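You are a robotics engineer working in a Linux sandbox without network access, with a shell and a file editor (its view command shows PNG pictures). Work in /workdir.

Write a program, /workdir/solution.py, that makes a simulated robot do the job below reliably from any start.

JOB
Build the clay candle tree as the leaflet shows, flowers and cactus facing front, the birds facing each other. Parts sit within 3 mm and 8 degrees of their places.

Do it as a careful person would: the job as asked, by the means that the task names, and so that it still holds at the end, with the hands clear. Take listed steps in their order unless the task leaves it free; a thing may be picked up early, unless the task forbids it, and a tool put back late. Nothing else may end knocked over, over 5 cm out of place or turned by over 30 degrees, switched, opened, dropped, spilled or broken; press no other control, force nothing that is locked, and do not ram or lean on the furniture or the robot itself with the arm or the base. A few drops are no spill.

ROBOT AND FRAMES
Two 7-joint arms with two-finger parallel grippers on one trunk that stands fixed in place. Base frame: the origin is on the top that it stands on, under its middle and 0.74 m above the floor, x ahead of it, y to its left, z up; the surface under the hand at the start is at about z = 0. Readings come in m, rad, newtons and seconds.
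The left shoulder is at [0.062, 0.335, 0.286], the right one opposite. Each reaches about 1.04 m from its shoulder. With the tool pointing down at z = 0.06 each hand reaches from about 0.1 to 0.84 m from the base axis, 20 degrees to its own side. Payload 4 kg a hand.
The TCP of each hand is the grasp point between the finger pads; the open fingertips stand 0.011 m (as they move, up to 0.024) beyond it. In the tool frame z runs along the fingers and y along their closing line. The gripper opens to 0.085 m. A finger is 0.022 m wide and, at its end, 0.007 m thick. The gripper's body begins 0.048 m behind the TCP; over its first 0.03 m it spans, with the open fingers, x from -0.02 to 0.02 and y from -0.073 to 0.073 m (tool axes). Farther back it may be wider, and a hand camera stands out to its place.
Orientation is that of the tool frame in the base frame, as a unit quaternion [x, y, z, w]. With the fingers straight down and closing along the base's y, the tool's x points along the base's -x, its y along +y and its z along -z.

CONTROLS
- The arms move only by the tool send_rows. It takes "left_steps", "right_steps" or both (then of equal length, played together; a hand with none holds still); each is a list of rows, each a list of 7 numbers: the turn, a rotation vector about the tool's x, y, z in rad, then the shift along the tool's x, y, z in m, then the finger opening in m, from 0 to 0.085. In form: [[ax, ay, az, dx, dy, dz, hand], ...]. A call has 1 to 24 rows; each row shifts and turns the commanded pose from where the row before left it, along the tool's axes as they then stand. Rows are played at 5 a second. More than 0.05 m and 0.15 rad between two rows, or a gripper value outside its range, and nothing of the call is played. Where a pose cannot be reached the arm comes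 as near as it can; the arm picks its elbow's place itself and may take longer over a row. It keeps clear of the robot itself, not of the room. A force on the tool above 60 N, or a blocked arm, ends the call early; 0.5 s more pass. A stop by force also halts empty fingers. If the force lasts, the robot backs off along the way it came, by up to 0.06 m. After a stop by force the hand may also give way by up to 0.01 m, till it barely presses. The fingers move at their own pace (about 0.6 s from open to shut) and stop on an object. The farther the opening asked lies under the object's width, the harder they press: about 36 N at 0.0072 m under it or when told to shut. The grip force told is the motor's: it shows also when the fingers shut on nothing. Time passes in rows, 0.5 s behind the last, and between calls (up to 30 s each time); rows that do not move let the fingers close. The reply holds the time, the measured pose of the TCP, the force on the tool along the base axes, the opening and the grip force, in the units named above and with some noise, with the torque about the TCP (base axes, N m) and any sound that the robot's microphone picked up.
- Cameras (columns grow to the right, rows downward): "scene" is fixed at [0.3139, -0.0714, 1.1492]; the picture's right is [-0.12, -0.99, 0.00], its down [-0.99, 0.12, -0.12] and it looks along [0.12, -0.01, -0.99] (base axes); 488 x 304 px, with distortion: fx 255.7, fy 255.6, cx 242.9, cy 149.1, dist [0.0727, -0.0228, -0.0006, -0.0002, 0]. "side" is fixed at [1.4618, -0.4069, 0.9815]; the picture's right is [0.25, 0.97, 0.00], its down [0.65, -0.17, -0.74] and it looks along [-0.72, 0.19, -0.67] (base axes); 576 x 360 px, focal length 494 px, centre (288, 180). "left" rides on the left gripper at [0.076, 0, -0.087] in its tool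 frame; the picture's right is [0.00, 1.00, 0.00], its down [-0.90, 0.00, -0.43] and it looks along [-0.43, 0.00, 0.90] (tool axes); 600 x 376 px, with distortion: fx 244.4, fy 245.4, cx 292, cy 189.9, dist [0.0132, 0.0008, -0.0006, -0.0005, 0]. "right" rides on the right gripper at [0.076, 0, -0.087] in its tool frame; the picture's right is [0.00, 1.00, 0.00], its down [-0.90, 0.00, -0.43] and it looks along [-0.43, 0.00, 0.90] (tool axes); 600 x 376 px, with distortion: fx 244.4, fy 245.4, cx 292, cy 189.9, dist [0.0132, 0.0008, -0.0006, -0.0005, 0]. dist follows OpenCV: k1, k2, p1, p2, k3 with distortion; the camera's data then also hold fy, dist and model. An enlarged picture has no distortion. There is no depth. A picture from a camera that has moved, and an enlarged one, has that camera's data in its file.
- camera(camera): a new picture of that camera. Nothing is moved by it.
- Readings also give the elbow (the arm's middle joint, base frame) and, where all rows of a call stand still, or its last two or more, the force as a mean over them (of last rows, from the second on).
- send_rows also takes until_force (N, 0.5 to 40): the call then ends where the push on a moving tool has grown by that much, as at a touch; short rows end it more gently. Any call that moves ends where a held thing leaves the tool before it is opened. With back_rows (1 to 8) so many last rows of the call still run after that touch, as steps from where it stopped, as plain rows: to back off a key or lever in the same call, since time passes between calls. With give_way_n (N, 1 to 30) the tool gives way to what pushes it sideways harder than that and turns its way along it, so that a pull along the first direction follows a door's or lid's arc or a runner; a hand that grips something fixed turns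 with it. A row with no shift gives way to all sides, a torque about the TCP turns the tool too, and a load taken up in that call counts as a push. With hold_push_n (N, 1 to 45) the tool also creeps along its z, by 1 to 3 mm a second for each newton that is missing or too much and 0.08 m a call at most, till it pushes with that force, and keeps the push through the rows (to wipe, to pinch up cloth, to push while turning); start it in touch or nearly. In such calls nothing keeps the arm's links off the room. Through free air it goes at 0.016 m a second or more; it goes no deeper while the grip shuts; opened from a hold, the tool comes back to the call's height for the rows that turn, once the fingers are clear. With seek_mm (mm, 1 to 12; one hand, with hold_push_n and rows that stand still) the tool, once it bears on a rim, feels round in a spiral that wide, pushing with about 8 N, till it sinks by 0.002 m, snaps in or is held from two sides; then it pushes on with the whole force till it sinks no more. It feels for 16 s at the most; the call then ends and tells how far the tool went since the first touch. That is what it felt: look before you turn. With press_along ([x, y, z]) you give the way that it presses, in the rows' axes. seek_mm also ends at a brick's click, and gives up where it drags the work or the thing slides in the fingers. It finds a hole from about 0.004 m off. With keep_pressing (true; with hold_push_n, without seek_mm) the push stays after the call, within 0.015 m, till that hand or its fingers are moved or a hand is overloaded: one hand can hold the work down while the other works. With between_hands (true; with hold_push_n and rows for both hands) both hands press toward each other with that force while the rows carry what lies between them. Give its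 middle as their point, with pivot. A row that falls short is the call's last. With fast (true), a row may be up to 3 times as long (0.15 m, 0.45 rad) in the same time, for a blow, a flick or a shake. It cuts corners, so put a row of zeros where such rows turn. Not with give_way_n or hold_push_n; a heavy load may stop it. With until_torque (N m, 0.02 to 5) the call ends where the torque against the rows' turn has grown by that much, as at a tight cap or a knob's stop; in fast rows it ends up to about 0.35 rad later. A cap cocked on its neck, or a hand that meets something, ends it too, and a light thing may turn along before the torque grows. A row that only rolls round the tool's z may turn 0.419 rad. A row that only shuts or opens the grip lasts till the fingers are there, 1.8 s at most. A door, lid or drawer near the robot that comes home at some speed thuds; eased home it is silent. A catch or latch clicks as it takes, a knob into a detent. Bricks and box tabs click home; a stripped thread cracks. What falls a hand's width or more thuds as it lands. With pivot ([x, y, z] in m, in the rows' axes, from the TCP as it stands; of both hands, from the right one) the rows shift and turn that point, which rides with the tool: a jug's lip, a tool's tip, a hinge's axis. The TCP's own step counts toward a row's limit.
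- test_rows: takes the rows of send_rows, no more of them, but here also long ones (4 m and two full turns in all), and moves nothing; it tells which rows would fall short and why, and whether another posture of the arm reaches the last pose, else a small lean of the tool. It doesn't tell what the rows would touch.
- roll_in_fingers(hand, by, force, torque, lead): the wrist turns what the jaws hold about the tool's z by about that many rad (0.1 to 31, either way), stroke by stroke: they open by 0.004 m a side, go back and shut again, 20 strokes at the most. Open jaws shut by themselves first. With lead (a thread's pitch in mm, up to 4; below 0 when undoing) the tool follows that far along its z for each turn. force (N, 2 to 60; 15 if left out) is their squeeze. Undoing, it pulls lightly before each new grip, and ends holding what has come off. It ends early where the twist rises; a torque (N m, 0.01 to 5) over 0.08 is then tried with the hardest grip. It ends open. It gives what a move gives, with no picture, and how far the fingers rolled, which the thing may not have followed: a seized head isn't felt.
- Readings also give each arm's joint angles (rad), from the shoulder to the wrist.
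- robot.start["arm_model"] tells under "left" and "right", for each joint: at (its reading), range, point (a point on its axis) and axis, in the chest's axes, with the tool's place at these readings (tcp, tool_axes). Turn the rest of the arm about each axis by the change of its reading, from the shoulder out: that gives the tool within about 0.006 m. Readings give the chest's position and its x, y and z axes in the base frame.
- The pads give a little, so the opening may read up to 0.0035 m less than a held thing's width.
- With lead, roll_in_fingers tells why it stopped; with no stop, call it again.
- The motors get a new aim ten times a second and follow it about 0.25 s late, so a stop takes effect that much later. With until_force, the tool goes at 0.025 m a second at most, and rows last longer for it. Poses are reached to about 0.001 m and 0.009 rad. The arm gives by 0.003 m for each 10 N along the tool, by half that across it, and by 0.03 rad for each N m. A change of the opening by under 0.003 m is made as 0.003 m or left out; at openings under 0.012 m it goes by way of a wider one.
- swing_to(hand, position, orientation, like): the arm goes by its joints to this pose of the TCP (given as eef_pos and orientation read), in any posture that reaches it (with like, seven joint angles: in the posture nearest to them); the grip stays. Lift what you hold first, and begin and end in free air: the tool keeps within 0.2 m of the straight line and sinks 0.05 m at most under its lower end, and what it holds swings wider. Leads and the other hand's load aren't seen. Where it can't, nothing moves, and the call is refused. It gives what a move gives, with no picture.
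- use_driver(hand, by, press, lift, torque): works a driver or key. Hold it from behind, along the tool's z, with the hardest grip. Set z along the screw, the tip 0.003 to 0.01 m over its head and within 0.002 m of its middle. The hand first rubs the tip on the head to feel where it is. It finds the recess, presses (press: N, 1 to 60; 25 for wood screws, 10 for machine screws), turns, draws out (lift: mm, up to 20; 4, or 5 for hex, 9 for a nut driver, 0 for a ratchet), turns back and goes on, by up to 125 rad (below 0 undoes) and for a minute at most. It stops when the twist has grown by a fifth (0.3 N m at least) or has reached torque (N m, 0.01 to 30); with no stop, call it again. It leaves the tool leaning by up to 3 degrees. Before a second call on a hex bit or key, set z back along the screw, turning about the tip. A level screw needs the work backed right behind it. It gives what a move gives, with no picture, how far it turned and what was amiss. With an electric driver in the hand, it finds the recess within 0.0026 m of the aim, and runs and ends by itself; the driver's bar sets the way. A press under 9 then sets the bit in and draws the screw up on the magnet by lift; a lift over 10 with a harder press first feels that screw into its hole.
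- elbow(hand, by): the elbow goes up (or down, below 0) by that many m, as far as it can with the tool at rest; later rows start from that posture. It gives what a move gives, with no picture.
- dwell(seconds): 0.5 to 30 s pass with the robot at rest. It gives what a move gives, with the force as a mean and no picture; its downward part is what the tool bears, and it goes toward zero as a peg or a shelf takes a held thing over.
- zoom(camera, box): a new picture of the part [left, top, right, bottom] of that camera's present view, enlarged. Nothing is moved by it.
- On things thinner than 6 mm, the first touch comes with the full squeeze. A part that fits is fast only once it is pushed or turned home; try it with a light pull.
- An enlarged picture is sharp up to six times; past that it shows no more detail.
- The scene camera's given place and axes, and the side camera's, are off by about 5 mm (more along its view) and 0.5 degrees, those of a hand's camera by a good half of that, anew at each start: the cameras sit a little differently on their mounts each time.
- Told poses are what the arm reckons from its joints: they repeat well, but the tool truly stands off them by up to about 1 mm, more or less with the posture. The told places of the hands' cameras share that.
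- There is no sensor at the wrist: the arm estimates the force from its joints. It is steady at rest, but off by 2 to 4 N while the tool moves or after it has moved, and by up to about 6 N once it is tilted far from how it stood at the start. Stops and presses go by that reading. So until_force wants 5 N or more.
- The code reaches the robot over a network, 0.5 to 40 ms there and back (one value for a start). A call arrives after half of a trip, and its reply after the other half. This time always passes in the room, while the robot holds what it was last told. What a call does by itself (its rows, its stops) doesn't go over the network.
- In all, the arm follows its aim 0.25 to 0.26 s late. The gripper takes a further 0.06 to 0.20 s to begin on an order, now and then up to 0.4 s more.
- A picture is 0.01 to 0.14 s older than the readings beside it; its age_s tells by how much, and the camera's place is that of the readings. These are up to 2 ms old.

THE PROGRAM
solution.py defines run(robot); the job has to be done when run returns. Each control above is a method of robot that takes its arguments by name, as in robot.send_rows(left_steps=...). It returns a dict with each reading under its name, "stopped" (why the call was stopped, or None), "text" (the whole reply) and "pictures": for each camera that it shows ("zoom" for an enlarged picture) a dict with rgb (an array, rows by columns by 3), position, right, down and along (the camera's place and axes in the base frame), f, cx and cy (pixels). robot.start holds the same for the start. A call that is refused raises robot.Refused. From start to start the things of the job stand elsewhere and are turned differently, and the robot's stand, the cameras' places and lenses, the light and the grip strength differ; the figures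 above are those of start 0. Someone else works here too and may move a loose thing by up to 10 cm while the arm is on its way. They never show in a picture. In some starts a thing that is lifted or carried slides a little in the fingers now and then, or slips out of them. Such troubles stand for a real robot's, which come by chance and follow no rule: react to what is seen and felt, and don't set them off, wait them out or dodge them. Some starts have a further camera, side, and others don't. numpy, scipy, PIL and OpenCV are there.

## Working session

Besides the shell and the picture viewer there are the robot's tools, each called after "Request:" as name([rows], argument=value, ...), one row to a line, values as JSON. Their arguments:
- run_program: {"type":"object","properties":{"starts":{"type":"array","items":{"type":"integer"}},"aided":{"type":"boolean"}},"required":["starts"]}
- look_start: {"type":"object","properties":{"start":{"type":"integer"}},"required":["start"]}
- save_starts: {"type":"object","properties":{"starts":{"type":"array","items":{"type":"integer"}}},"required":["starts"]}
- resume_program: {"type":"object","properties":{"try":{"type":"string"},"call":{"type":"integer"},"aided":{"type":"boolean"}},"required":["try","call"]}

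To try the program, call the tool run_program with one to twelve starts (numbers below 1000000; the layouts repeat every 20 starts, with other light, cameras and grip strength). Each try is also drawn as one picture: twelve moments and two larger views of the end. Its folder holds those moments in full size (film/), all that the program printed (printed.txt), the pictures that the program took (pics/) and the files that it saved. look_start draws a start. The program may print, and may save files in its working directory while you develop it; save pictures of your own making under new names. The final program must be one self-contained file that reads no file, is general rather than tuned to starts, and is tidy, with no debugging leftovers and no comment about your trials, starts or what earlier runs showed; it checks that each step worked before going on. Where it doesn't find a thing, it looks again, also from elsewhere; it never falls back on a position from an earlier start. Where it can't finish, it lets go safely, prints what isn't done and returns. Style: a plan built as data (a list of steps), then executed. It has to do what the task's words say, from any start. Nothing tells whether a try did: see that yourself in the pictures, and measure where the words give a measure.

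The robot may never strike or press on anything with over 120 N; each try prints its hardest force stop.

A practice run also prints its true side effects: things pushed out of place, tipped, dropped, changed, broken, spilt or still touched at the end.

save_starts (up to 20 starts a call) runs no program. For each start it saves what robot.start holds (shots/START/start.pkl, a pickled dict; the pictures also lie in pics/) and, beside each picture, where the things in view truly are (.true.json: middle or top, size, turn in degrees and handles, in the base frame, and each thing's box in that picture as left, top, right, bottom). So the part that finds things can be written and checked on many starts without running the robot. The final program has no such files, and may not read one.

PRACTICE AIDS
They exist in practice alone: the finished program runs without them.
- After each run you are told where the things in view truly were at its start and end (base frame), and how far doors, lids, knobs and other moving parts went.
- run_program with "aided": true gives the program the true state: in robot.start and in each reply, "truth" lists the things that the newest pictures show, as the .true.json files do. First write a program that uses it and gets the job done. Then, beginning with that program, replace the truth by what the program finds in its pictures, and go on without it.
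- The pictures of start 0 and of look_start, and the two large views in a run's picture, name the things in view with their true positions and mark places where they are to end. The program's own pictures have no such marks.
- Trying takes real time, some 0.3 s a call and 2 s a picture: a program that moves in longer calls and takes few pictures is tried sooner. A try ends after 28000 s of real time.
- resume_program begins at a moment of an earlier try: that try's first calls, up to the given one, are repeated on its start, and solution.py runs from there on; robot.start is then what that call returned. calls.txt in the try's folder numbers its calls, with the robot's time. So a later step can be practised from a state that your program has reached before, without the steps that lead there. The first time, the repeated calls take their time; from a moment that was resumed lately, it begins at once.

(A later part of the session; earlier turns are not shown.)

```bash
cd /workdir; ls; ls runs | tail -20; wc -l src/*.py dev/*.py; for s in 9 0 1 2; do echo "== $s"; tail -25 runs/011_start$s/log.txt | cut -c1-220; done
```

```text
build.sh
dev
pics
runs
shots
solution.py
src
start0
002_start9
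003_start9
004_start9
005_start9
006_start9
007_start12
008_start9
009_start9
010_start9
011_start0
011_start1
011_start2
011_start9
    93 src/00_head.py
    77 src/10_solids.py
   212 src/20_kit.py
   224 src/30_view.py
   135 src/40_measure.py
    98 src/50_arm.py
   211 src/60_world.py
   211 src/70_paths.py
   164 src/80_body.py
   250 src/90_builder.py
    94 dev/bundle.py
    35 dev/common.py
    18 dev/e1.py
    46 dev/e2.py
    61 dev/e3.py
    42 dev/e4.py
    12 dev/e5.py
     8 dev/ed.py
   136 dev/hooks.py
    25 dev/ikfit.py
    49 dev/lib.py
    17 dev/montage.py
    77 dev/shapes_fit.py
    77 dev/shapes_t.py
    10 dev/t1.py
    18 dev/t2.py
    30 dev/t3.py
    31 dev/t4.py
    24 dev/t5.py
    13 dev/t6.py
     8 dev/t7.py
    17 dev/t8.py
    14 dev/t9.py
    21 dev/top.py
    86 dev/x_base.py
  2644 total
== 9
 434  605.5   fit foot 1 agree 0.83 moved [0.3,-0.,-0.5][-0.,-0.,0.] sd [0.09,0.1,0.43] at [395.6,-220.8,-0.5] yaw 51.0 lean 0.0
 434  605.5   fit cup 1 agree 0.95 moved [0.2,0.1,-0.2][-1.1,-0.4,0.] sd [0.14,0.15,0.27] at [395.7,-220.8,191.3] yaw -24.5 lean 1.2
 435  607.5   straight r 67.7 err [-0.1,0.2,-0.3] [0.,0.2,-0.] F [-1.1,0.3,0.4] 
 436  607.5   fit foot 2 agree 0.85 moved [-0.1,0.,-0.4][-0.,-0.,0.] sd [0.07,0.09,0.35] at [395.5,-220.8,-0.4] yaw 51.0 lean 0.0
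 436  607.5   fit cup 2 agree 0.93 moved [0.2,0.,-0.5][-0.8,-0.2,0.] sd [0.1,0.13,0.23] at [395.6,-220.8,191.1] yaw -24.5 lean 0.9
 437  608.7   straight r 2.0 err [0.,0.9,1.4] [-0.1,-0.1,0.1] F [-1.4,-0.1,3.1] 
 438  609.5   straight r 1.7 err [-0.1,0.5,1.4] [0.1,-0.,0.1] F [-1.7,1.3,6.1] 
 439  610.2   straight r 1.5 err [0.,0.4,1.4] [0.1,-0.2,0.1] F [-2.,1.6,8.2] 
 439  610.2 SETBACK the hand cannot get there
 439  610.2 STEP top candle cpu 96
 440  612.0   swing r [0.35,0.12,0.,1.6,0.04,1.44,-2.09] off 0.01 [397.,-217.,348.]
 441  612.0   fit candle 1 agree 0.92 moved [0.4,-0.2,1.2][-0.,0.6,0.6] sd [0.1,0.47,1.1] at [395.4,-221.3,299.1] yaw -98.7 lean 0.5
 441  612.0   in hand [1.9,0.7,50.2] change [0.,0.,0.][0.,-0.,-0.]
 442  612.0   fit foot 1 agree 0.86 moved [-0.2,0.2,-0.2][-0.,-0.,-0.] sd [0.09,0.09,0.42] at [395.3,-220.8,-0.2] yaw 51.0 lean 0.0
 442  612.0   fit cup 1 agree 0.93 moved [0.4,-0.1,-0.2][-1.1,-0.5,0.] sd [0.14,0.15,0.28] at [395.6,-221.,191.7] yaw -24.5 lean 1.2
 443  614.0   straight r 66.2 err [0.,0.,-0.2] [0.,0.,-0.] F [-0.6,0.5,0.2] 
 444  614.0   fit foot 2 agree 0.81 moved [0.1,0.,-0.9][0.,-0.,-0.4] sd [0.07,0.09,0.33] at [395.3,-220.7,-0.9] yaw 50.6 lean 0.0
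 444  614.0   fit cup 2 agree 0.93 moved [0.2,0.,-0.2][-0.9,-0.2,-0.] sd [0.1,0.13,0.23] at [395.5,-220.9,190.9] yaw -24.9 lean 0.9
 445  615.3   straight r 2.5 err [-0.3,0.2,0.3] [-0.2,-0.2,0.] F [-0.2,0.3,0.6] 
 446  617.0   straight r 8.3 err [-0.2,-0.4,0.8] [-0.2,-0.2,0.] F [-0.2,0.6,0.8] {'until_force': 6}
 447  618.2 STOPPED send_rows stopped in row 2 (right hand): the force on the tool changed by as much as was asked; the commanded pose now lies on the row's line, as far along as the tool got
 447  618.2   straight r 8.5 err [0.3,-0.1,4.4] [-0.2,-0.2,0.] F [-0.9,0.1,1.5] {'until_force': 6}
 448  619.8   straight r 80.4 err [-0.4,-0.9,0.3] [0.3,0.1,-0.1] F [-0.9,0.2,-1.6] 
 448  619.8 SETBACK the part does not go on
 448  619.8 END cpu 98
== 0
 123  178.4   grip r 0.038 -> 0.0384 drift [-0.2,0.,0.1][0.1,0.1,-0.]
 124  179.8   straight r 72.5 err [-0.3,0.4,0.6] [0.1,0.,-0.] F [0.4,1.7,-1.3] 
 125  179.8   fit pineapple 1 agree 0.92 moved [0.6,0.1,0.6][0.,-0.,-0.] sd [0.4,0.08,0.85] at [490.2,-283.7,22.8] yaw 14.2 lean 0.1
 125  179.8 PLACED right pineapple [0.6,0.1,0.6][0.,-0.,0.]
 125  179.8 STEP long bough cpu 44
 126  183.6   swing r [-0.6,0.05,0.,1.4,0.,1.7,-0.27] off 0.06 [333.,-516.,435.]
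 127  189.9   swing l [0.67,0.62,0.,1.89,-0.33,0.12,0.39] off 0.01 [509.,-42.,108.]
 128  191.0   grip l 0.051000000000000004 -> 0.0512 drift [-0.1,-0.1,-0.][0.,0.,0.]
 130  191.0   fit long bough 1 agree 0.94 moved [1.2,0.5,-0.7][0.,-0.,0.] sd [0.12,0.12,0.25] at [513.1,-46.1,-0.7] yaw 137.5 lean 0.0
 131  192.2   straight l 1.5 err [0.2,-0.1,-0.2] [0.1,0.1,0.] F [0.2,-0.2,0.2] 
 132  195.9   straight l 77.3 err [-0.2,0.1,0.] [0.,0.1,0.] F [-0.3,1.1,2.2] {'until_force': 8}
 133  197.5   grip l 0 -> 0.0381 drift [0.2,-0.1,0.1][0.2,0.,0.1]
 134  197.5   fit long bough 1 agree 0.95 moved [-0.8,1.4,0.][0.,0.,0.] sd [0.1,0.1,0.] at [512.7,-47.6,-0.7] yaw 137.5 lean 0.0
 135  198.9   straight l 77.5 err [-0.3,0.3,0.3] [0.1,0.,0.2] F [0.1,0.,-1.7] 
 136  204.6 STOPPED swing_to stopped (left hand): the held thing left the tool; the commanded pose is now the measured one
 136  204.6 SETBACK the part slipped out
 136  204.6 STEP long bough cpu 49
 137  208.6   swing l [0.8,0.05,0.,1.4,0.,1.7,-0.15] off 0.01 [289.,92.,434.]
 138  211.0   swing r [-0.04,0.37,0.,1.39,-0.18,1.57,-0.73] off 0.02 [464.,-289.,319.]
 139  211.0   notice -pink_flower[384,-20]0.60 +long_bough[492,-138]0.53
 140  211.0   notice +pink_flower[394,-5]0.56
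 140  211.0 SETBACK there is no way to take it
 140  211.0 STEP long bough cpu 54
 140  211.0 SETBACK there is no way to take it
 140  211.0 END cpu 57
== 1
  77  106.0 STEP left pineapple cpu 21
  78  107.0   swing r [0.12,0.41,0.,1.98,-0.22,0.83,-1.04] off 0.02 [414.,-235.,137.]
  79  107.0   fit pineapple 1 agree 0.86 moved [0.2,1.7,0.1][1.,0.4,3.2] sd [0.25,0.45,0.6] at [414.3,-233.3,95.9] yaw -43.5 lean 1.2
  79  107.0   in hand [5.7,0.7,41.1] change [0.,0.,0.][-0.,-0.,-0.]
  80  107.0   fit foot 1 agree 0.85 moved [-0.4,-0.3,0.2][0.,0.1,-0.2] sd [0.16,0.14,0.31] at [355.7,-217.,0.2] yaw 118.1 lean 0.1
  81  108.7   straight r 55.6 err [0.,-0.5,-0.4] [0.2,0.,-0.2] F [-1.,1.3,-1.3] 
  82  108.7   fit foot 2 agree 0.81 moved [0.4,0.1,-0.][0.,0.1,-0.] sd [0.09,0.09,0.15] at [355.4,-216.7,-0.] yaw 118.1 lean 0.1
  83  109.6   straight r 2.0 err [0.,0.3,-0.3] [0.3,0.,0.2] F [-1.5,0.4,0.8] 
  84  111.2 STOPPED send_rows stopped in row 5 (right hand): the force on the tool changed by as much as was asked; the commanded pose now lies on the row's line, as far along as the tool got
  84  111.2   straight r 7.7 err [-0.1,0.1,6.4] [0.2,-0.1,-0.] F [-1.9,-0.6,0.] {'until_force': 6}
  85  112.5   straight r 60.3 err [-0.4,-0.2,0.4] [-0.,0.2,-0.1] F [-1.,-0.1,-0.5] 
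  85  112.5 SETBACK the part does not go on
  85  112.5 STEP left pineapple cpu 22
  86  113.5   swing r [0.12,0.41,0.,1.98,-0.22,0.83,-1.04] off 0.03 [415.,-235.,138.]
  87  113.5   fit pineapple 1 agree 0.83 moved [-0.,0.9,-0.3][0.9,0.2,3.6] sd [0.25,0.41,0.56] at [413.8,-233.7,96.4] yaw -43.2 lean 0.9
  87  113.5   in hand [5.7,0.7,41.1] change [0.,-0.,0.][-0.,0.,-0.]
  88  113.5   fit foot 1 agree 0.85 moved [-0.4,0.4,0.4][-0.,0.1,0.2] sd [0.16,0.15,0.31] at [355.3,-217.3,0.4] yaw 118.3 lean 0.1
  89  115.1   straight r 56.3 err [-0.5,-0.3,-0.4] [0.,0.3,0.] F [-1.4,-1.1,-1.3] 
  90  115.1   fit foot 2 agree 0.78 moved [0.5,-0.3,-0.6][-0.,0.1,0.] sd [0.1,0.1,0.16] at [355.3,-216.7,-0.6] yaw 118.3 lean 0.1
  91  116.0   straight r 2.7 err [-0.3,0.5,0.2] [-0.,0.3,0.] F [-0.9,-0.7,-1.] 
  92  117.3 STOPPED send_rows stopped in row 4 (right hand): the force on the tool changed by as much as was asked; the commanded pose now lies on the row's line, as far along as the tool got
  92  117.3   straight r 8.2 err [-0.2,0.5,7.1] [-0.,0.3,0.] F [-0.2,0.4,0.8] {'until_force': 6}
  93  118.4   straight r 59.7 err [-0.6,-0.4,0.4] [0.3,-0.1,0.1] F [-0.8,0.6,-2.8] 
  93  118.4 SETBACK the part does not go on
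  93  118.4 END cpu 23
== 2
 250  392.7   straight l 52.0 err [-0.3,0.4,-0.7] [0.1,0.1,0.3] F [-0.9,-1.3,-1.1] 
 251  392.7   fit foot 2 agree 0.71 moved [0.6,0.,0.8][0.,-0.,0.3] sd [0.08,0.2,0.32] at [299.,-154.6,0.8] yaw -82.4 lean 0.0
 251  392.7   fit long bough 2 agree 0.79 moved [-0.2,-0.3,-0.4][0.7,-0.3,-0.2] sd [0.15,0.23,0.24] at [298.6,-154.4,76.5] yaw -82.7 lean 0.8
 252  393.9   straight l 0.9 err [-0.1,-0.2,0.3] [0.1,-0.2,0.] F [1.4,-0.9,-1.] 
 253  395.6   straight l 8.3 err [0.3,-0.2,1.7] [0.1,-0.1,0.2] F [0.8,-0.1,2.3] {'until_force': 6}
 254  396.7 STOPPED send_rows stopped in row 2 (left hand): the force on the tool changed by as much as was asked; the commanded pose now lies on the row's line, as far along as the tool got
 254  396.7   straight l 8.4 err [0.3,-0.5,8.4] [0.1,-0.1,0.] F [1.6,-2.,1.6] {'until_force': 6}
 255  398.0   straight l 60.1 err [-0.1,0.5,-0.3] [0.,0.3,0.] F [1.2,0.2,-2.2] 
 255  398.0 SETBACK the part does not go on
 255  398.0 STEP right pink flower cpu 91
 256  399.0   swing l [1.17,0.87,0.,0.85,0.01,1.41,0.27] off 0.04 [309.,-255.,200.]
 257  399.0   fit pink flower 1 agree 0.92 moved [0.9,1.8,0.4][-0.1,0.1,-0.] sd [0.11,0.33,0.47] at [309.6,-254.3,172.9] yaw 97.3 lean 0.7
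 257  399.0   in hand [-0.,-2.2,27.] change [-0.,0.,-0.][0.,0.,0.]
 258  399.0   fit foot 1 agree 0.80 moved [-0.6,-0.2,0.2][0.,0.,-0.1] sd [0.15,0.33,0.51] at [298.7,-154.,0.2] yaw -82.5 lean 0.0
 258  399.0   fit long bough 1 agree 0.84 moved [-0.,-0.2,-0.][0.3,-0.2,0.1] sd [0.21,0.26,0.28] at [298.5,-154.1,76.2] yaw -82.8 lean 0.4
 259  400.8   straight l 52.1 err [0.,0.2,-0.2] [-0.1,-0.2,0.1] F [0.8,-0.7,-0.5] 
 260  400.8   fit foot 2 agree 0.70 moved [1.1,0.2,1.1][0.1,-0.,-0.1] sd [0.08,0.2,0.33] at [299.,-155.1,1.1] yaw -82.6 lean 0.1
 260  400.8   fit long bough 2 agree 0.79 moved [-0.4,-0.1,-0.5][1.,-0.3,0.2] sd [0.16,0.24,0.25] at [298.8,-154.6,76.6] yaw -82.6 lean 1.1
 261  402.0   straight l 1.2 err [-0.3,-0.1,-0.1] [0.,0.,-0.] F [1.3,-1.7,0.2] 
 262  403.7   straight l 7.9 err [0.2,0.1,1.3] [0.,0.,-0.] F [2.1,-1.5,2.6] {'until_force': 6}
 263  404.8 STOPPED send_rows stopped in row 2 (left hand): the force on the tool changed by as much as was asked; the commanded pose now lies on the row's line, as far along as the tool got
 263  404.8   straight l 8.0 err [0.2,0.2,8.] [-0.,0.2,-0.] F [2.1,-1.2,2.4] {'until_force': 6}
 264  406.1   straight l 60.4 err [-0.4,0.1,0.1] [-0.,0.2,-0.] F [1.3,-0.3,-2.4] 
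 264  406.1 SETBACK the part does not go on
 264  406.1 END cpu 92
```

```bash
cd /workdir; cat src/00_head.py src/10_solids.py src/20_kit.py
```

```text
"""Builds the clay candle tree of the leaflet with two arms, guided by the hand cameras.

The parts are modelled as unions of simple solids. They are found by colour, measured by
fitting their outlines to enlarged pictures, and moved along paths that are checked against
everything known to stand on the table. Lengths are in metres, unless they say mm.
"""
import functools
import itertools
from collections import Counter, namedtuple

import cv2
import numpy as np
from scipy.sparse.csgraph import dijkstra
from scipy.spatial import cKDTree
from scipy.spatial.transform import Rotation

MM = 1e-3
DEG = np.pi / 180
UP = np.array([0.0, 0.0, 1.0])


# ---------------------------------------------------------------- poses (4 x 4 matrices)

def pose(position=(0, 0, 0), turn=(0, 0, 0)):
    """A pose from a position and a rotation vector or matrix."""
    result = np.eye(4)
    turn = np.asarray(turn, float)
    result[:3, :3] = turn if turn.ndim == 2 else cv2.Rodrigues(turn)[0]
    result[:3, 3] = position
    return result


def yawed(angle):
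    return pose(turn=(0, 0, angle))


def inverse(frame):
    return pose(-frame[:3, :3].T @ frame[:3, 3], frame[:3, :3].T)


def apply(frame, points):
    return np.asarray(points) @ frame[:3, :3].T + frame[:3, 3]


def shifted(frame, shift):
    return pose(shift) @ frame


def raised(frame, height):
    return shifted(frame, UP * height)


def turn_vector(matrix):
    return Rotation.from_matrix(matrix[..., :3, :3]).as_rotvec()


def gap_between(one, other):
    """Distance and angle between two poses."""
    change = inverse(one) @ other
    return np.linalg.norm(change[:3, 3]), np.linalg.norm(turn_vector(change))


def blend(one, other, share):
    turn = turn_vector(inverse(one) @ other) * share
    return shifted(one @ pose(turn=turn), (other[:3, 3] - one[:3, 3]) * share)


def yaw_of(frame):
    return np.arctan2(frame[1, 0], frame[0, 0])


def lean_of(frame):
    return np.arccos(np.clip(frame[2, 2], -1, 1))


def unit(vectors):
    return vectors / (np.linalg.norm(vectors, axis=-1, keepdims=True) + 1e-12)


def frame_about(axis):
    """A rotation matrix whose third column is the given direction."""
    axis = unit(np.asarray(axis, float))
    side = unit(np.cross([0, 1, 0] if abs(axis[1]) < 0.9 else [1, 0, 0], axis))
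    return np.stack([side, np.cross(axis, side), axis], 1)


def wrap(angle, period=2 * np.pi):
    return (angle + period / 2) % period - period / 2


def grid(*axes):
    return np.stack(np.meshgrid(*axes, indexing="ij"), -1).reshape(-1, len(axes))


# ---------------------------------------------------------------- solids (given in mm)

BLUE, GREEN, YELLOW, ORANGE, RED, PINK, WHITE, BLACK, SHADE, LIGHT, UNKNOWN = range(11)
Solid = namedtuple("Solid", "form colour centre axes taper")
CUBE = grid([-1, 1], [-1, 1], [-1, 1])


def ball(colour, centre, radii, slope=0):
    """An ellipsoid whose x axis rises by slope degrees."""
    axes = pose(turn=(0, -slope * DEG, 0))[:3, :3] * radii
    return [Solid("ball", colour, np.array(centre) * MM, axes * MM, 0)]


def box(colour, centre, halves, slope=0):
    return [ball(colour, centre, halves, slope)[0]._replace(form="box")]


def cone(colour, start, end, radius, end_radius):
    half = np.subtract(end, start) / 2
    mean = (radius + end_radius) / 2
    axes = frame_about(half) * (mean, mean, np.linalg.norm(half))
    return [Solid("cone", colour, (start + half) * MM, axes * MM, end_radius / mean - 1)]


def lathe(colour, profile, at=(0, 0, 0)):
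    """A turned shape from (height, radius) pairs."""
    return [solid for (z0, r0), (z1, r1) in zip(profile, profile[1:]) if z1 > z0
            for solid in cone(colour, at + UP * z0, at + UP * z1, r0, r1)]


def turned(solids, frame):
    return [s._replace(centre=apply(frame, s.centre), axes=frame[:3, :3] @ s.axes) for s in solids]


def both_ways(solids):
    """The solids together with their copy turned half round."""
    return solids + turned(solids, yawed(np.pi))


def first_hit(solid, origin, x, y, z):
    """Where rays (x, y, z) from origin, all in the solid's unit frame, enter it; else inf."""
    ox, oy, oz = origin
    if solid.form == "box":
        planes = [((-1 - o) / d, (1 - o) / d) for o, d in zip(origin, (x, y, z))]
        near = np.max([np.minimum(*pair) for pair in planes], 0)
        return np.where(near < np.min([np.maximum(*pair) for pair in planes], 0), near, np.inf)
    if solid.form == "ball":
        a, b = x * x + y * y + z * z, ox * x + oy * y + oz * z
        entry = (-b - np.sqrt(b * b - a * (origin @ origin - 1))) / a
        return np.where(entry > 0, entry, np.inf)
    radius, growth = 1 + solid.taper * oz, solid.taper * z
    a, b = x * x + y * y - growth * growth, ox * x + oy * y - radius * growth
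    wall = (-b - np.sqrt(b * b - a * (ox * ox + oy * oy - radius * radius))) / a
    wall = np.where(np.abs(oz + wall * z) <= 1, wall, np.inf)
    cap = (np.sign(oz) - oz) / z
    on_cap = np.hypot(ox + cap * x, oy + cap * y) <= 1 + solid.taper * np.sign(oz)
    return np.minimum(wall, np.where(on_cap, cap, np.inf))


def surface_points(solids, spacing):
    """Points all over the solids' surfaces, about spacing apart."""
    clouds = []
    for solid in solids:
        reach = np.linalg.norm(solid.axes, axis=0) * (1 + abs(solid.taper))
        points = grid(*[np.linspace(-1, 1, int(3 * r / spacing) + 2) for r in reach])
        points = points[np.abs(points).max(1) > 0.999]
        if solid.form == "ball":
            points = unit(points)
        elif solid.form == "cone":
            flat = points[:, :2]
            size = np.abs(flat).max(1) * (1 + solid.taper * points[:, 2])
            points[:, :2] = unit(flat) * size[:, None]
        clouds.append(points @ solid.axes.T + solid.centre)
    cloud = np.concatenate(clouds)
    return cloud[np.unique(np.round(cloud / spacing), axis=0, return_index=True)[1]]



# ---------------------------------------------------------------- the kit (mm)

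PIN_HEIGHT, HUB_HEIGHT, TALL_BEAD_HEIGHT, SHORT_BEAD_HEIGHT = 13, 26, 42, 22
DISC_TOP, TRUNK_TOP, STACK_TOP, ROD_TOP = 23, 76, 192, 205
CUP_TOP, CUP_FLOOR = 36, 22
FRONT_PIN, SIDE_PIN = (0, -61, DISC_TOP), (43.1, -43.1, DISC_TOP)
INNER_SEAT, MIDDLE_SEAT, OUTER_SEAT, BIRD_SEAT = (56, 0, 21), (102, 0, 27), (152, 0, 44), (74, 0, 36)


def left(place):
    return (-place[0], *place[1:])


def pin(at):
    return lathe(BLACK, [(0, 2.5), (9.6, 2.5), (PIN_HEIGHT, 1.2)], at)


def collar(colour):
    return lathe(colour, [(0, 9), (0.6, 9.85), (13, 9.85), (17.2, 9.2)])


def hub(colour, height):
    body = lathe(colour, [(0, 15), (3.2, 18.8), (height - 3.2, 18.8), (height, 15)])
    return body + box(SHADE, (0, 0, height / 2), (4.35, 4.35, height / 2 + 0.02))


def hole_corners(height):
    return [corner for half in (3.2, 3.7, 4.1) for corner in grid([-half, half], [-half, half], [height])]


def foot():
    return (lathe(BLUE, [(0, 78.5), (3, 82.7), (12.6, 84.1), (DISC_TOP, 79.6)])
            + lathe(WHITE, [(DISC_TOP, 34), (36.5, 23), (60, 18), (TRUNK_TOP, 21)])
            + box(BLACK, (0, 0, 131), (4, 4, 56.5)) + box(BLACK, (0, 0, 189.5), (3.1, 3.1, 2.3))
            + pin((0, 0, STACK_TOP)) + pin(FRONT_PIN) + pin(SIDE_PIN) + pin(left(SIDE_PIN)))


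def bough(*seats):
    branch, joint = [], (12, 0, 10)
    for x, _, top in seats:
        knee = (x, 0, top - 13)
        branch += cone(WHITE, joint, knee, 8.5, 8.5) + ball(WHITE, knee, 8.5)
        branch += lathe(GREEN, [(-5, 10.8), (-0.5, 10.9), (0, 10.4)], (x, 0, top)) + pin((x, 0, top))
        joint = knee
    return hub(WHITE, HUB_HEIGHT) + both_ways(branch)


def flower(colour):
    petal, head = ball(colour, (11.6, 0, 0), (6.2, 3.9, 4.6)), ball(WHITE, (0, 0, 0), (6.8, 6.1, 6.8))
    for angle in np.arange(22.5, 360, 45):
        head += turned(petal, pose(turn=(0, angle * DEG, 0)))
    return collar(GREEN) + turned(head, pose(UP * 32 * MM))


def cactus():
    branch = ball(GREEN, (11, 0, 48), (10.3, 3.8, 7.3), 60) + ball(PINK, (16.7, 0, 58.3), 3.2)
    return collar(ORANGE) + ball(GREEN, (0, 0, 30), (11.7, 4.8, 15.8)) + both_ways(branch)


def pineapple():
    return (collar(GREEN) + ball(ORANGE, (0, 0, 29.2), (12.4, 12.4, 14.1))
            + lathe(GREEN, [(40, 3.1), (50, 7.8), (53.7, 2.5)]))


def bird():
    wings = [ball(WHITE, (-2, y, 26), (10.4, 2.3, 5.4), -9.5)[0] for y in (-8.6, 8.6)]
    return (collar(ORANGE) + ball(BLUE, (0, 0, 25), (17.6, 9.3, 9.5), 12) + wings
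            + ball(BLUE, (13, 0, 37.9), 7.2) + cone(YELLOW, (20, 0, 38), (26.3, 0, 38), 2.5, 0.2)
            + ball(PINK, (-20, 0, 32), (11.7, 7, 2.8), -41))


def cup():
    return (lathe(YELLOW, [(0, 9), (0.6, 9.85), (14, 9.85), (20, 20.9), (23, 21)])
            + lathe(YELLOW, [(21, 13.5), (CUP_TOP, 14.4)])
            + lathe(SHADE, [(CUP_TOP - 1, 10.2), (CUP_TOP + 0.02, 10.7)]))


def candle():
    return (lathe(RED, [(0, 7.2), (3, 8.75), (56, 8.85), (59.8, 4.2)])
            + lathe(WHITE, [(59.8, 0.6), (65, 0.6)]))


# The pads close on `width` and reach down to `low`, along one of `directions` (degrees).
Grip = namedtuple("Grip", "low width directions")
ALL_ROUND, ACROSS = range(0, 360, 15), (90, 270)
NEARLY_ACROSS = (75, 90, 105, 255, 270, 285)
SLANTWISE = (60, 120, 240, 300)


class Kind:
    """A sort of part. It looks the same in `symmetry` turns (0: in all) and is spotted by
    patches of `colour` at `marks`. Where its outline is round, dark `keys` show its turn."""

    def __init__(self, name, solids, symmetry, colour, marks, *grips, keys=()):
        self.name, self.solids, self.symmetry, self.keys = name, solids, symmetry, np.array(keys) * MM
        self.colour, self.marks, self.grips = colour, np.array(marks) * MM, grips
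        self.points = surface_points(solids, 2.5 * MM)
        self.height = self.points[:, 2].max()

    def nearest_alike(self, frame, wanted):
        """Of the poses that cannot be told from `frame`, the one nearest to `wanted`."""
        turn = yaw_of(inverse(frame) @ wanted)
        return frame @ yawed(turn - (wrap(turn, 2 * np.pi / self.symmetry) if self.symmetry else 0))


FOOT = Kind("foot", foot(), 1, BLUE, [(0, 0, 18)],
            keys=[at + UP * z for at in (FRONT_PIN, SIDE_PIN, left(SIDE_PIN)) for z in (2, 6, 10)])
LONG_BOUGH = Kind("long bough", bough(INNER_SEAT, MIDDLE_SEAT, OUTER_SEAT), 2, GREEN,
                  [left(OUTER_SEAT), OUTER_SEAT], Grip(5, 38, NEARLY_ACROSS + SLANTWISE))
SHORT_BOUGH = Kind("short bough", bough(BIRD_SEAT), 2, GREEN, [left(BIRD_SEAT), BIRD_SEAT],
                   Grip(5, 38, NEARLY_ACROSS + SLANTWISE))
TALL_BEAD = Kind("tall bead", hub(PINK, TALL_BEAD_HEIGHT), 4, PINK, [(0, 0, 21)],
                 Grip(18, 38, ALL_ROUND), keys=hole_corners(TALL_BEAD_HEIGHT))
SHORT_BEAD = Kind("short bead", hub(GREEN, SHORT_BEAD_HEIGHT), 4, GREEN, [(0, 0, 11)],
                  Grip(3, 38, ALL_ROUND), keys=hole_corners(SHORT_BEAD_HEIGHT))
YELLOW_FLOWER = Kind("yellow flower", flower(YELLOW), 2, YELLOW, [(0, 0, 34)],
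                     Grip(2.5, 20, NEARLY_ACROSS))
PINK_FLOWER = Kind("pink flower", flower(PINK), 2, PINK, [(0, 0, 34)], Grip(2.5, 20, NEARLY_ACROSS))
CACTUS = Kind("cactus", cactus(), 2, GREEN, [(0, 0, 40)], Grip(2.5, 20, NEARLY_ACROSS))
PINEAPPLE = Kind("pineapple", pineapple(), 0, ORANGE, [(0, 0, 29)], Grip(16, 25, ALL_ROUND))
BIRD = Kind("bird", bird(), 1, BLUE, [(5, 0, 29)], Grip(2.5, 20, ACROSS))
CUP = Kind("cup", cup(), 0, YELLOW, [(0, 0, 24)], Grip(25, 28, ALL_ROUND))
CANDLE = Kind("candle", candle(), 0, RED, [(0, 0, 30)], Grip(28, 18, ALL_ROUND))


# ---------------------------------------------------------------- the plan

# A part of `kind` goes on the earlier part `base`, at `place` (mm) and `turn` (degrees) in that
# part's frame, sliding down by `depth` (mm). The foot's front is its -y.
Step = namedtuple("Step", "name kind base place turn depth")


def on_pin(name, kind, base, place, turn=0):
    return Step(name, kind, base, place, turn, PIN_HEIGHT)


def on_rod(name, kind, height):
    return Step(name, kind, "foot", (0, 0, height), 0, ROD_TOP - height)


def in_cup(name, base):
    return Step(name, CANDLE, base, (0, 0, CUP_FLOOR), 0, CUP_TOP - CUP_FLOOR)


PLAN = [
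    on_pin("cactus", CACTUS, "foot", FRONT_PIN),
    on_pin("left pineapple", PINEAPPLE, "foot", left(SIDE_PIN)),
    on_pin("right pineapple", PINEAPPLE, "foot", SIDE_PIN),
    on_rod("long bough", LONG_BOUGH, TRUNK_TOP),
    on_pin("left yellow flower", YELLOW_FLOWER, "long bough", left(INNER_SEAT)),
    on_pin("right yellow flower", YELLOW_FLOWER, "long bough", INNER_SEAT),
    on_pin("left pink flower", PINK_FLOWER, "long bough", left(MIDDLE_SEAT)),
    on_pin("right pink flower", PINK_FLOWER, "long bough", MIDDLE_SEAT),
    on_rod("tall bead", TALL_BEAD, TRUNK_TOP + HUB_HEIGHT),
    on_rod("short bough", SHORT_BOUGH, TRUNK_TOP + HUB_HEIGHT + TALL_BEAD_HEIGHT),
    on_rod("short bead", SHORT_BEAD, STACK_TOP - SHORT_BEAD_HEIGHT),
    on_pin("left bird", BIRD, "short bough", left(BIRD_SEAT)),
    on_pin("right bird", BIRD, "short bough", BIRD_SEAT, 180),
    on_rod("top cup", CUP, STACK_TOP),
    on_pin("left cup", CUP, "long bough", left(OUTER_SEAT)),
    on_pin("right cup", CUP, "long bough", OUTER_SEAT),
    in_cup("top candle", "top cup"),
    in_cup("left candle", "left cup"),
    in_cup("right candle", "right cup"),
]
KIT = Counter([FOOT] + [step.kind for step in PLAN])


# ---------------------------------------------------------------- the robot and the fixtures (mm)

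def fingertip(opening):
    """How far the fingertips stand beyond the TCP; they swing on links 57.5 mm long."""
    return np.sqrt(57.5 ** 2 - (opening / 2 - 5.7) ** 2) - 33


def pad_corners(opening):
    return grid([-11, 11], [-opening / 2, opening / 2], [fingertip(opening)]) * MM


def hand_solids(opening):
    """The gripper and its camera in the tool frame."""
    inside, tip = opening / 2, fingertip(opening)
    finger = (box(UNKNOWN, (0, inside + 3.75, tip - 18.75), (11, 3.75, 18.75))
              + box(UNKNOWN, (0, inside + 10, tip - 26), (8, 4, 19.5))
              + box(UNKNOWN, (0, inside + 10, tip - 46), (19, 8, 8))
              + box(UNKNOWN, (0, inside + 19, tip - 51), (14, 13, 7)))
    for x in (-13, 0, 13):
        knuckle = (x * 0.5, 59 + opening / 17, -69 - opening / 4.3)
        finger += (cone(UNKNOWN, (x, inside + 7, tip - 46), (x, 13, -78), 6, 6)
                   + cone(UNKNOWN, (x * 0.5, inside + 26, tip - 51), knuckle, 7, 7)
                   + ball(UNKNOWN, knuckle, 7) + cone(UNKNOWN, knuckle, (0, 30, -85), 7, 7))
    return (both_ways(finger) + box(UNKNOWN, (0, 0, -76), (18, 41, 28))
            + lathe(UNKNOWN, [(-250, 42), (-140, 40), (-98, 38)])
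            + box(UNKNOWN, (-42, 0, -103), (14, 20, 21)) + box(UNKNOWN, (81, 0, -99), (19, 16, 18))
            + box(UNKNOWN, (55, 0, -114), (22, 14, 10)) + box(UNKNOWN, (50, 0, -155), (26, 46, 16)))


@functools.cache
def hand_points(opening, spacing):
    return surface_points(hand_solids(opening), spacing * MM)


OPENING_PLAY, LEAST_WIDTH, LOOSE_HEIGHT = 13, 8 * MM, 68 * MM
MAST = (lathe(UNKNOWN, [(0, 54), (35, 54), (70, 45)]) + box(UNKNOWN, (-33, 0, 80), (100, 30, 20))
        + cone(UNKNOWN, (-12, 0, 85), (-165, 0, 720), 27, 27) + ball(UNKNOWN, (-140, 0, 810), 110))
TABLE_SIZE = np.array([1295, 725]) * MM
LEAFLET_SIZE, LEAFLET_SLOPE = np.array([420, 297]), 55 * DEG
LEAFLET_FACE = pose(turn=(LEAFLET_SLOPE, 0, 0))
LEAFLET = (turned(box(UNKNOWN, (0, 148, -3), (218, 158, 10)), LEAFLET_FACE)
           + box(UNKNOWN, (0, 180, 90), (200, 45, 90)))
```

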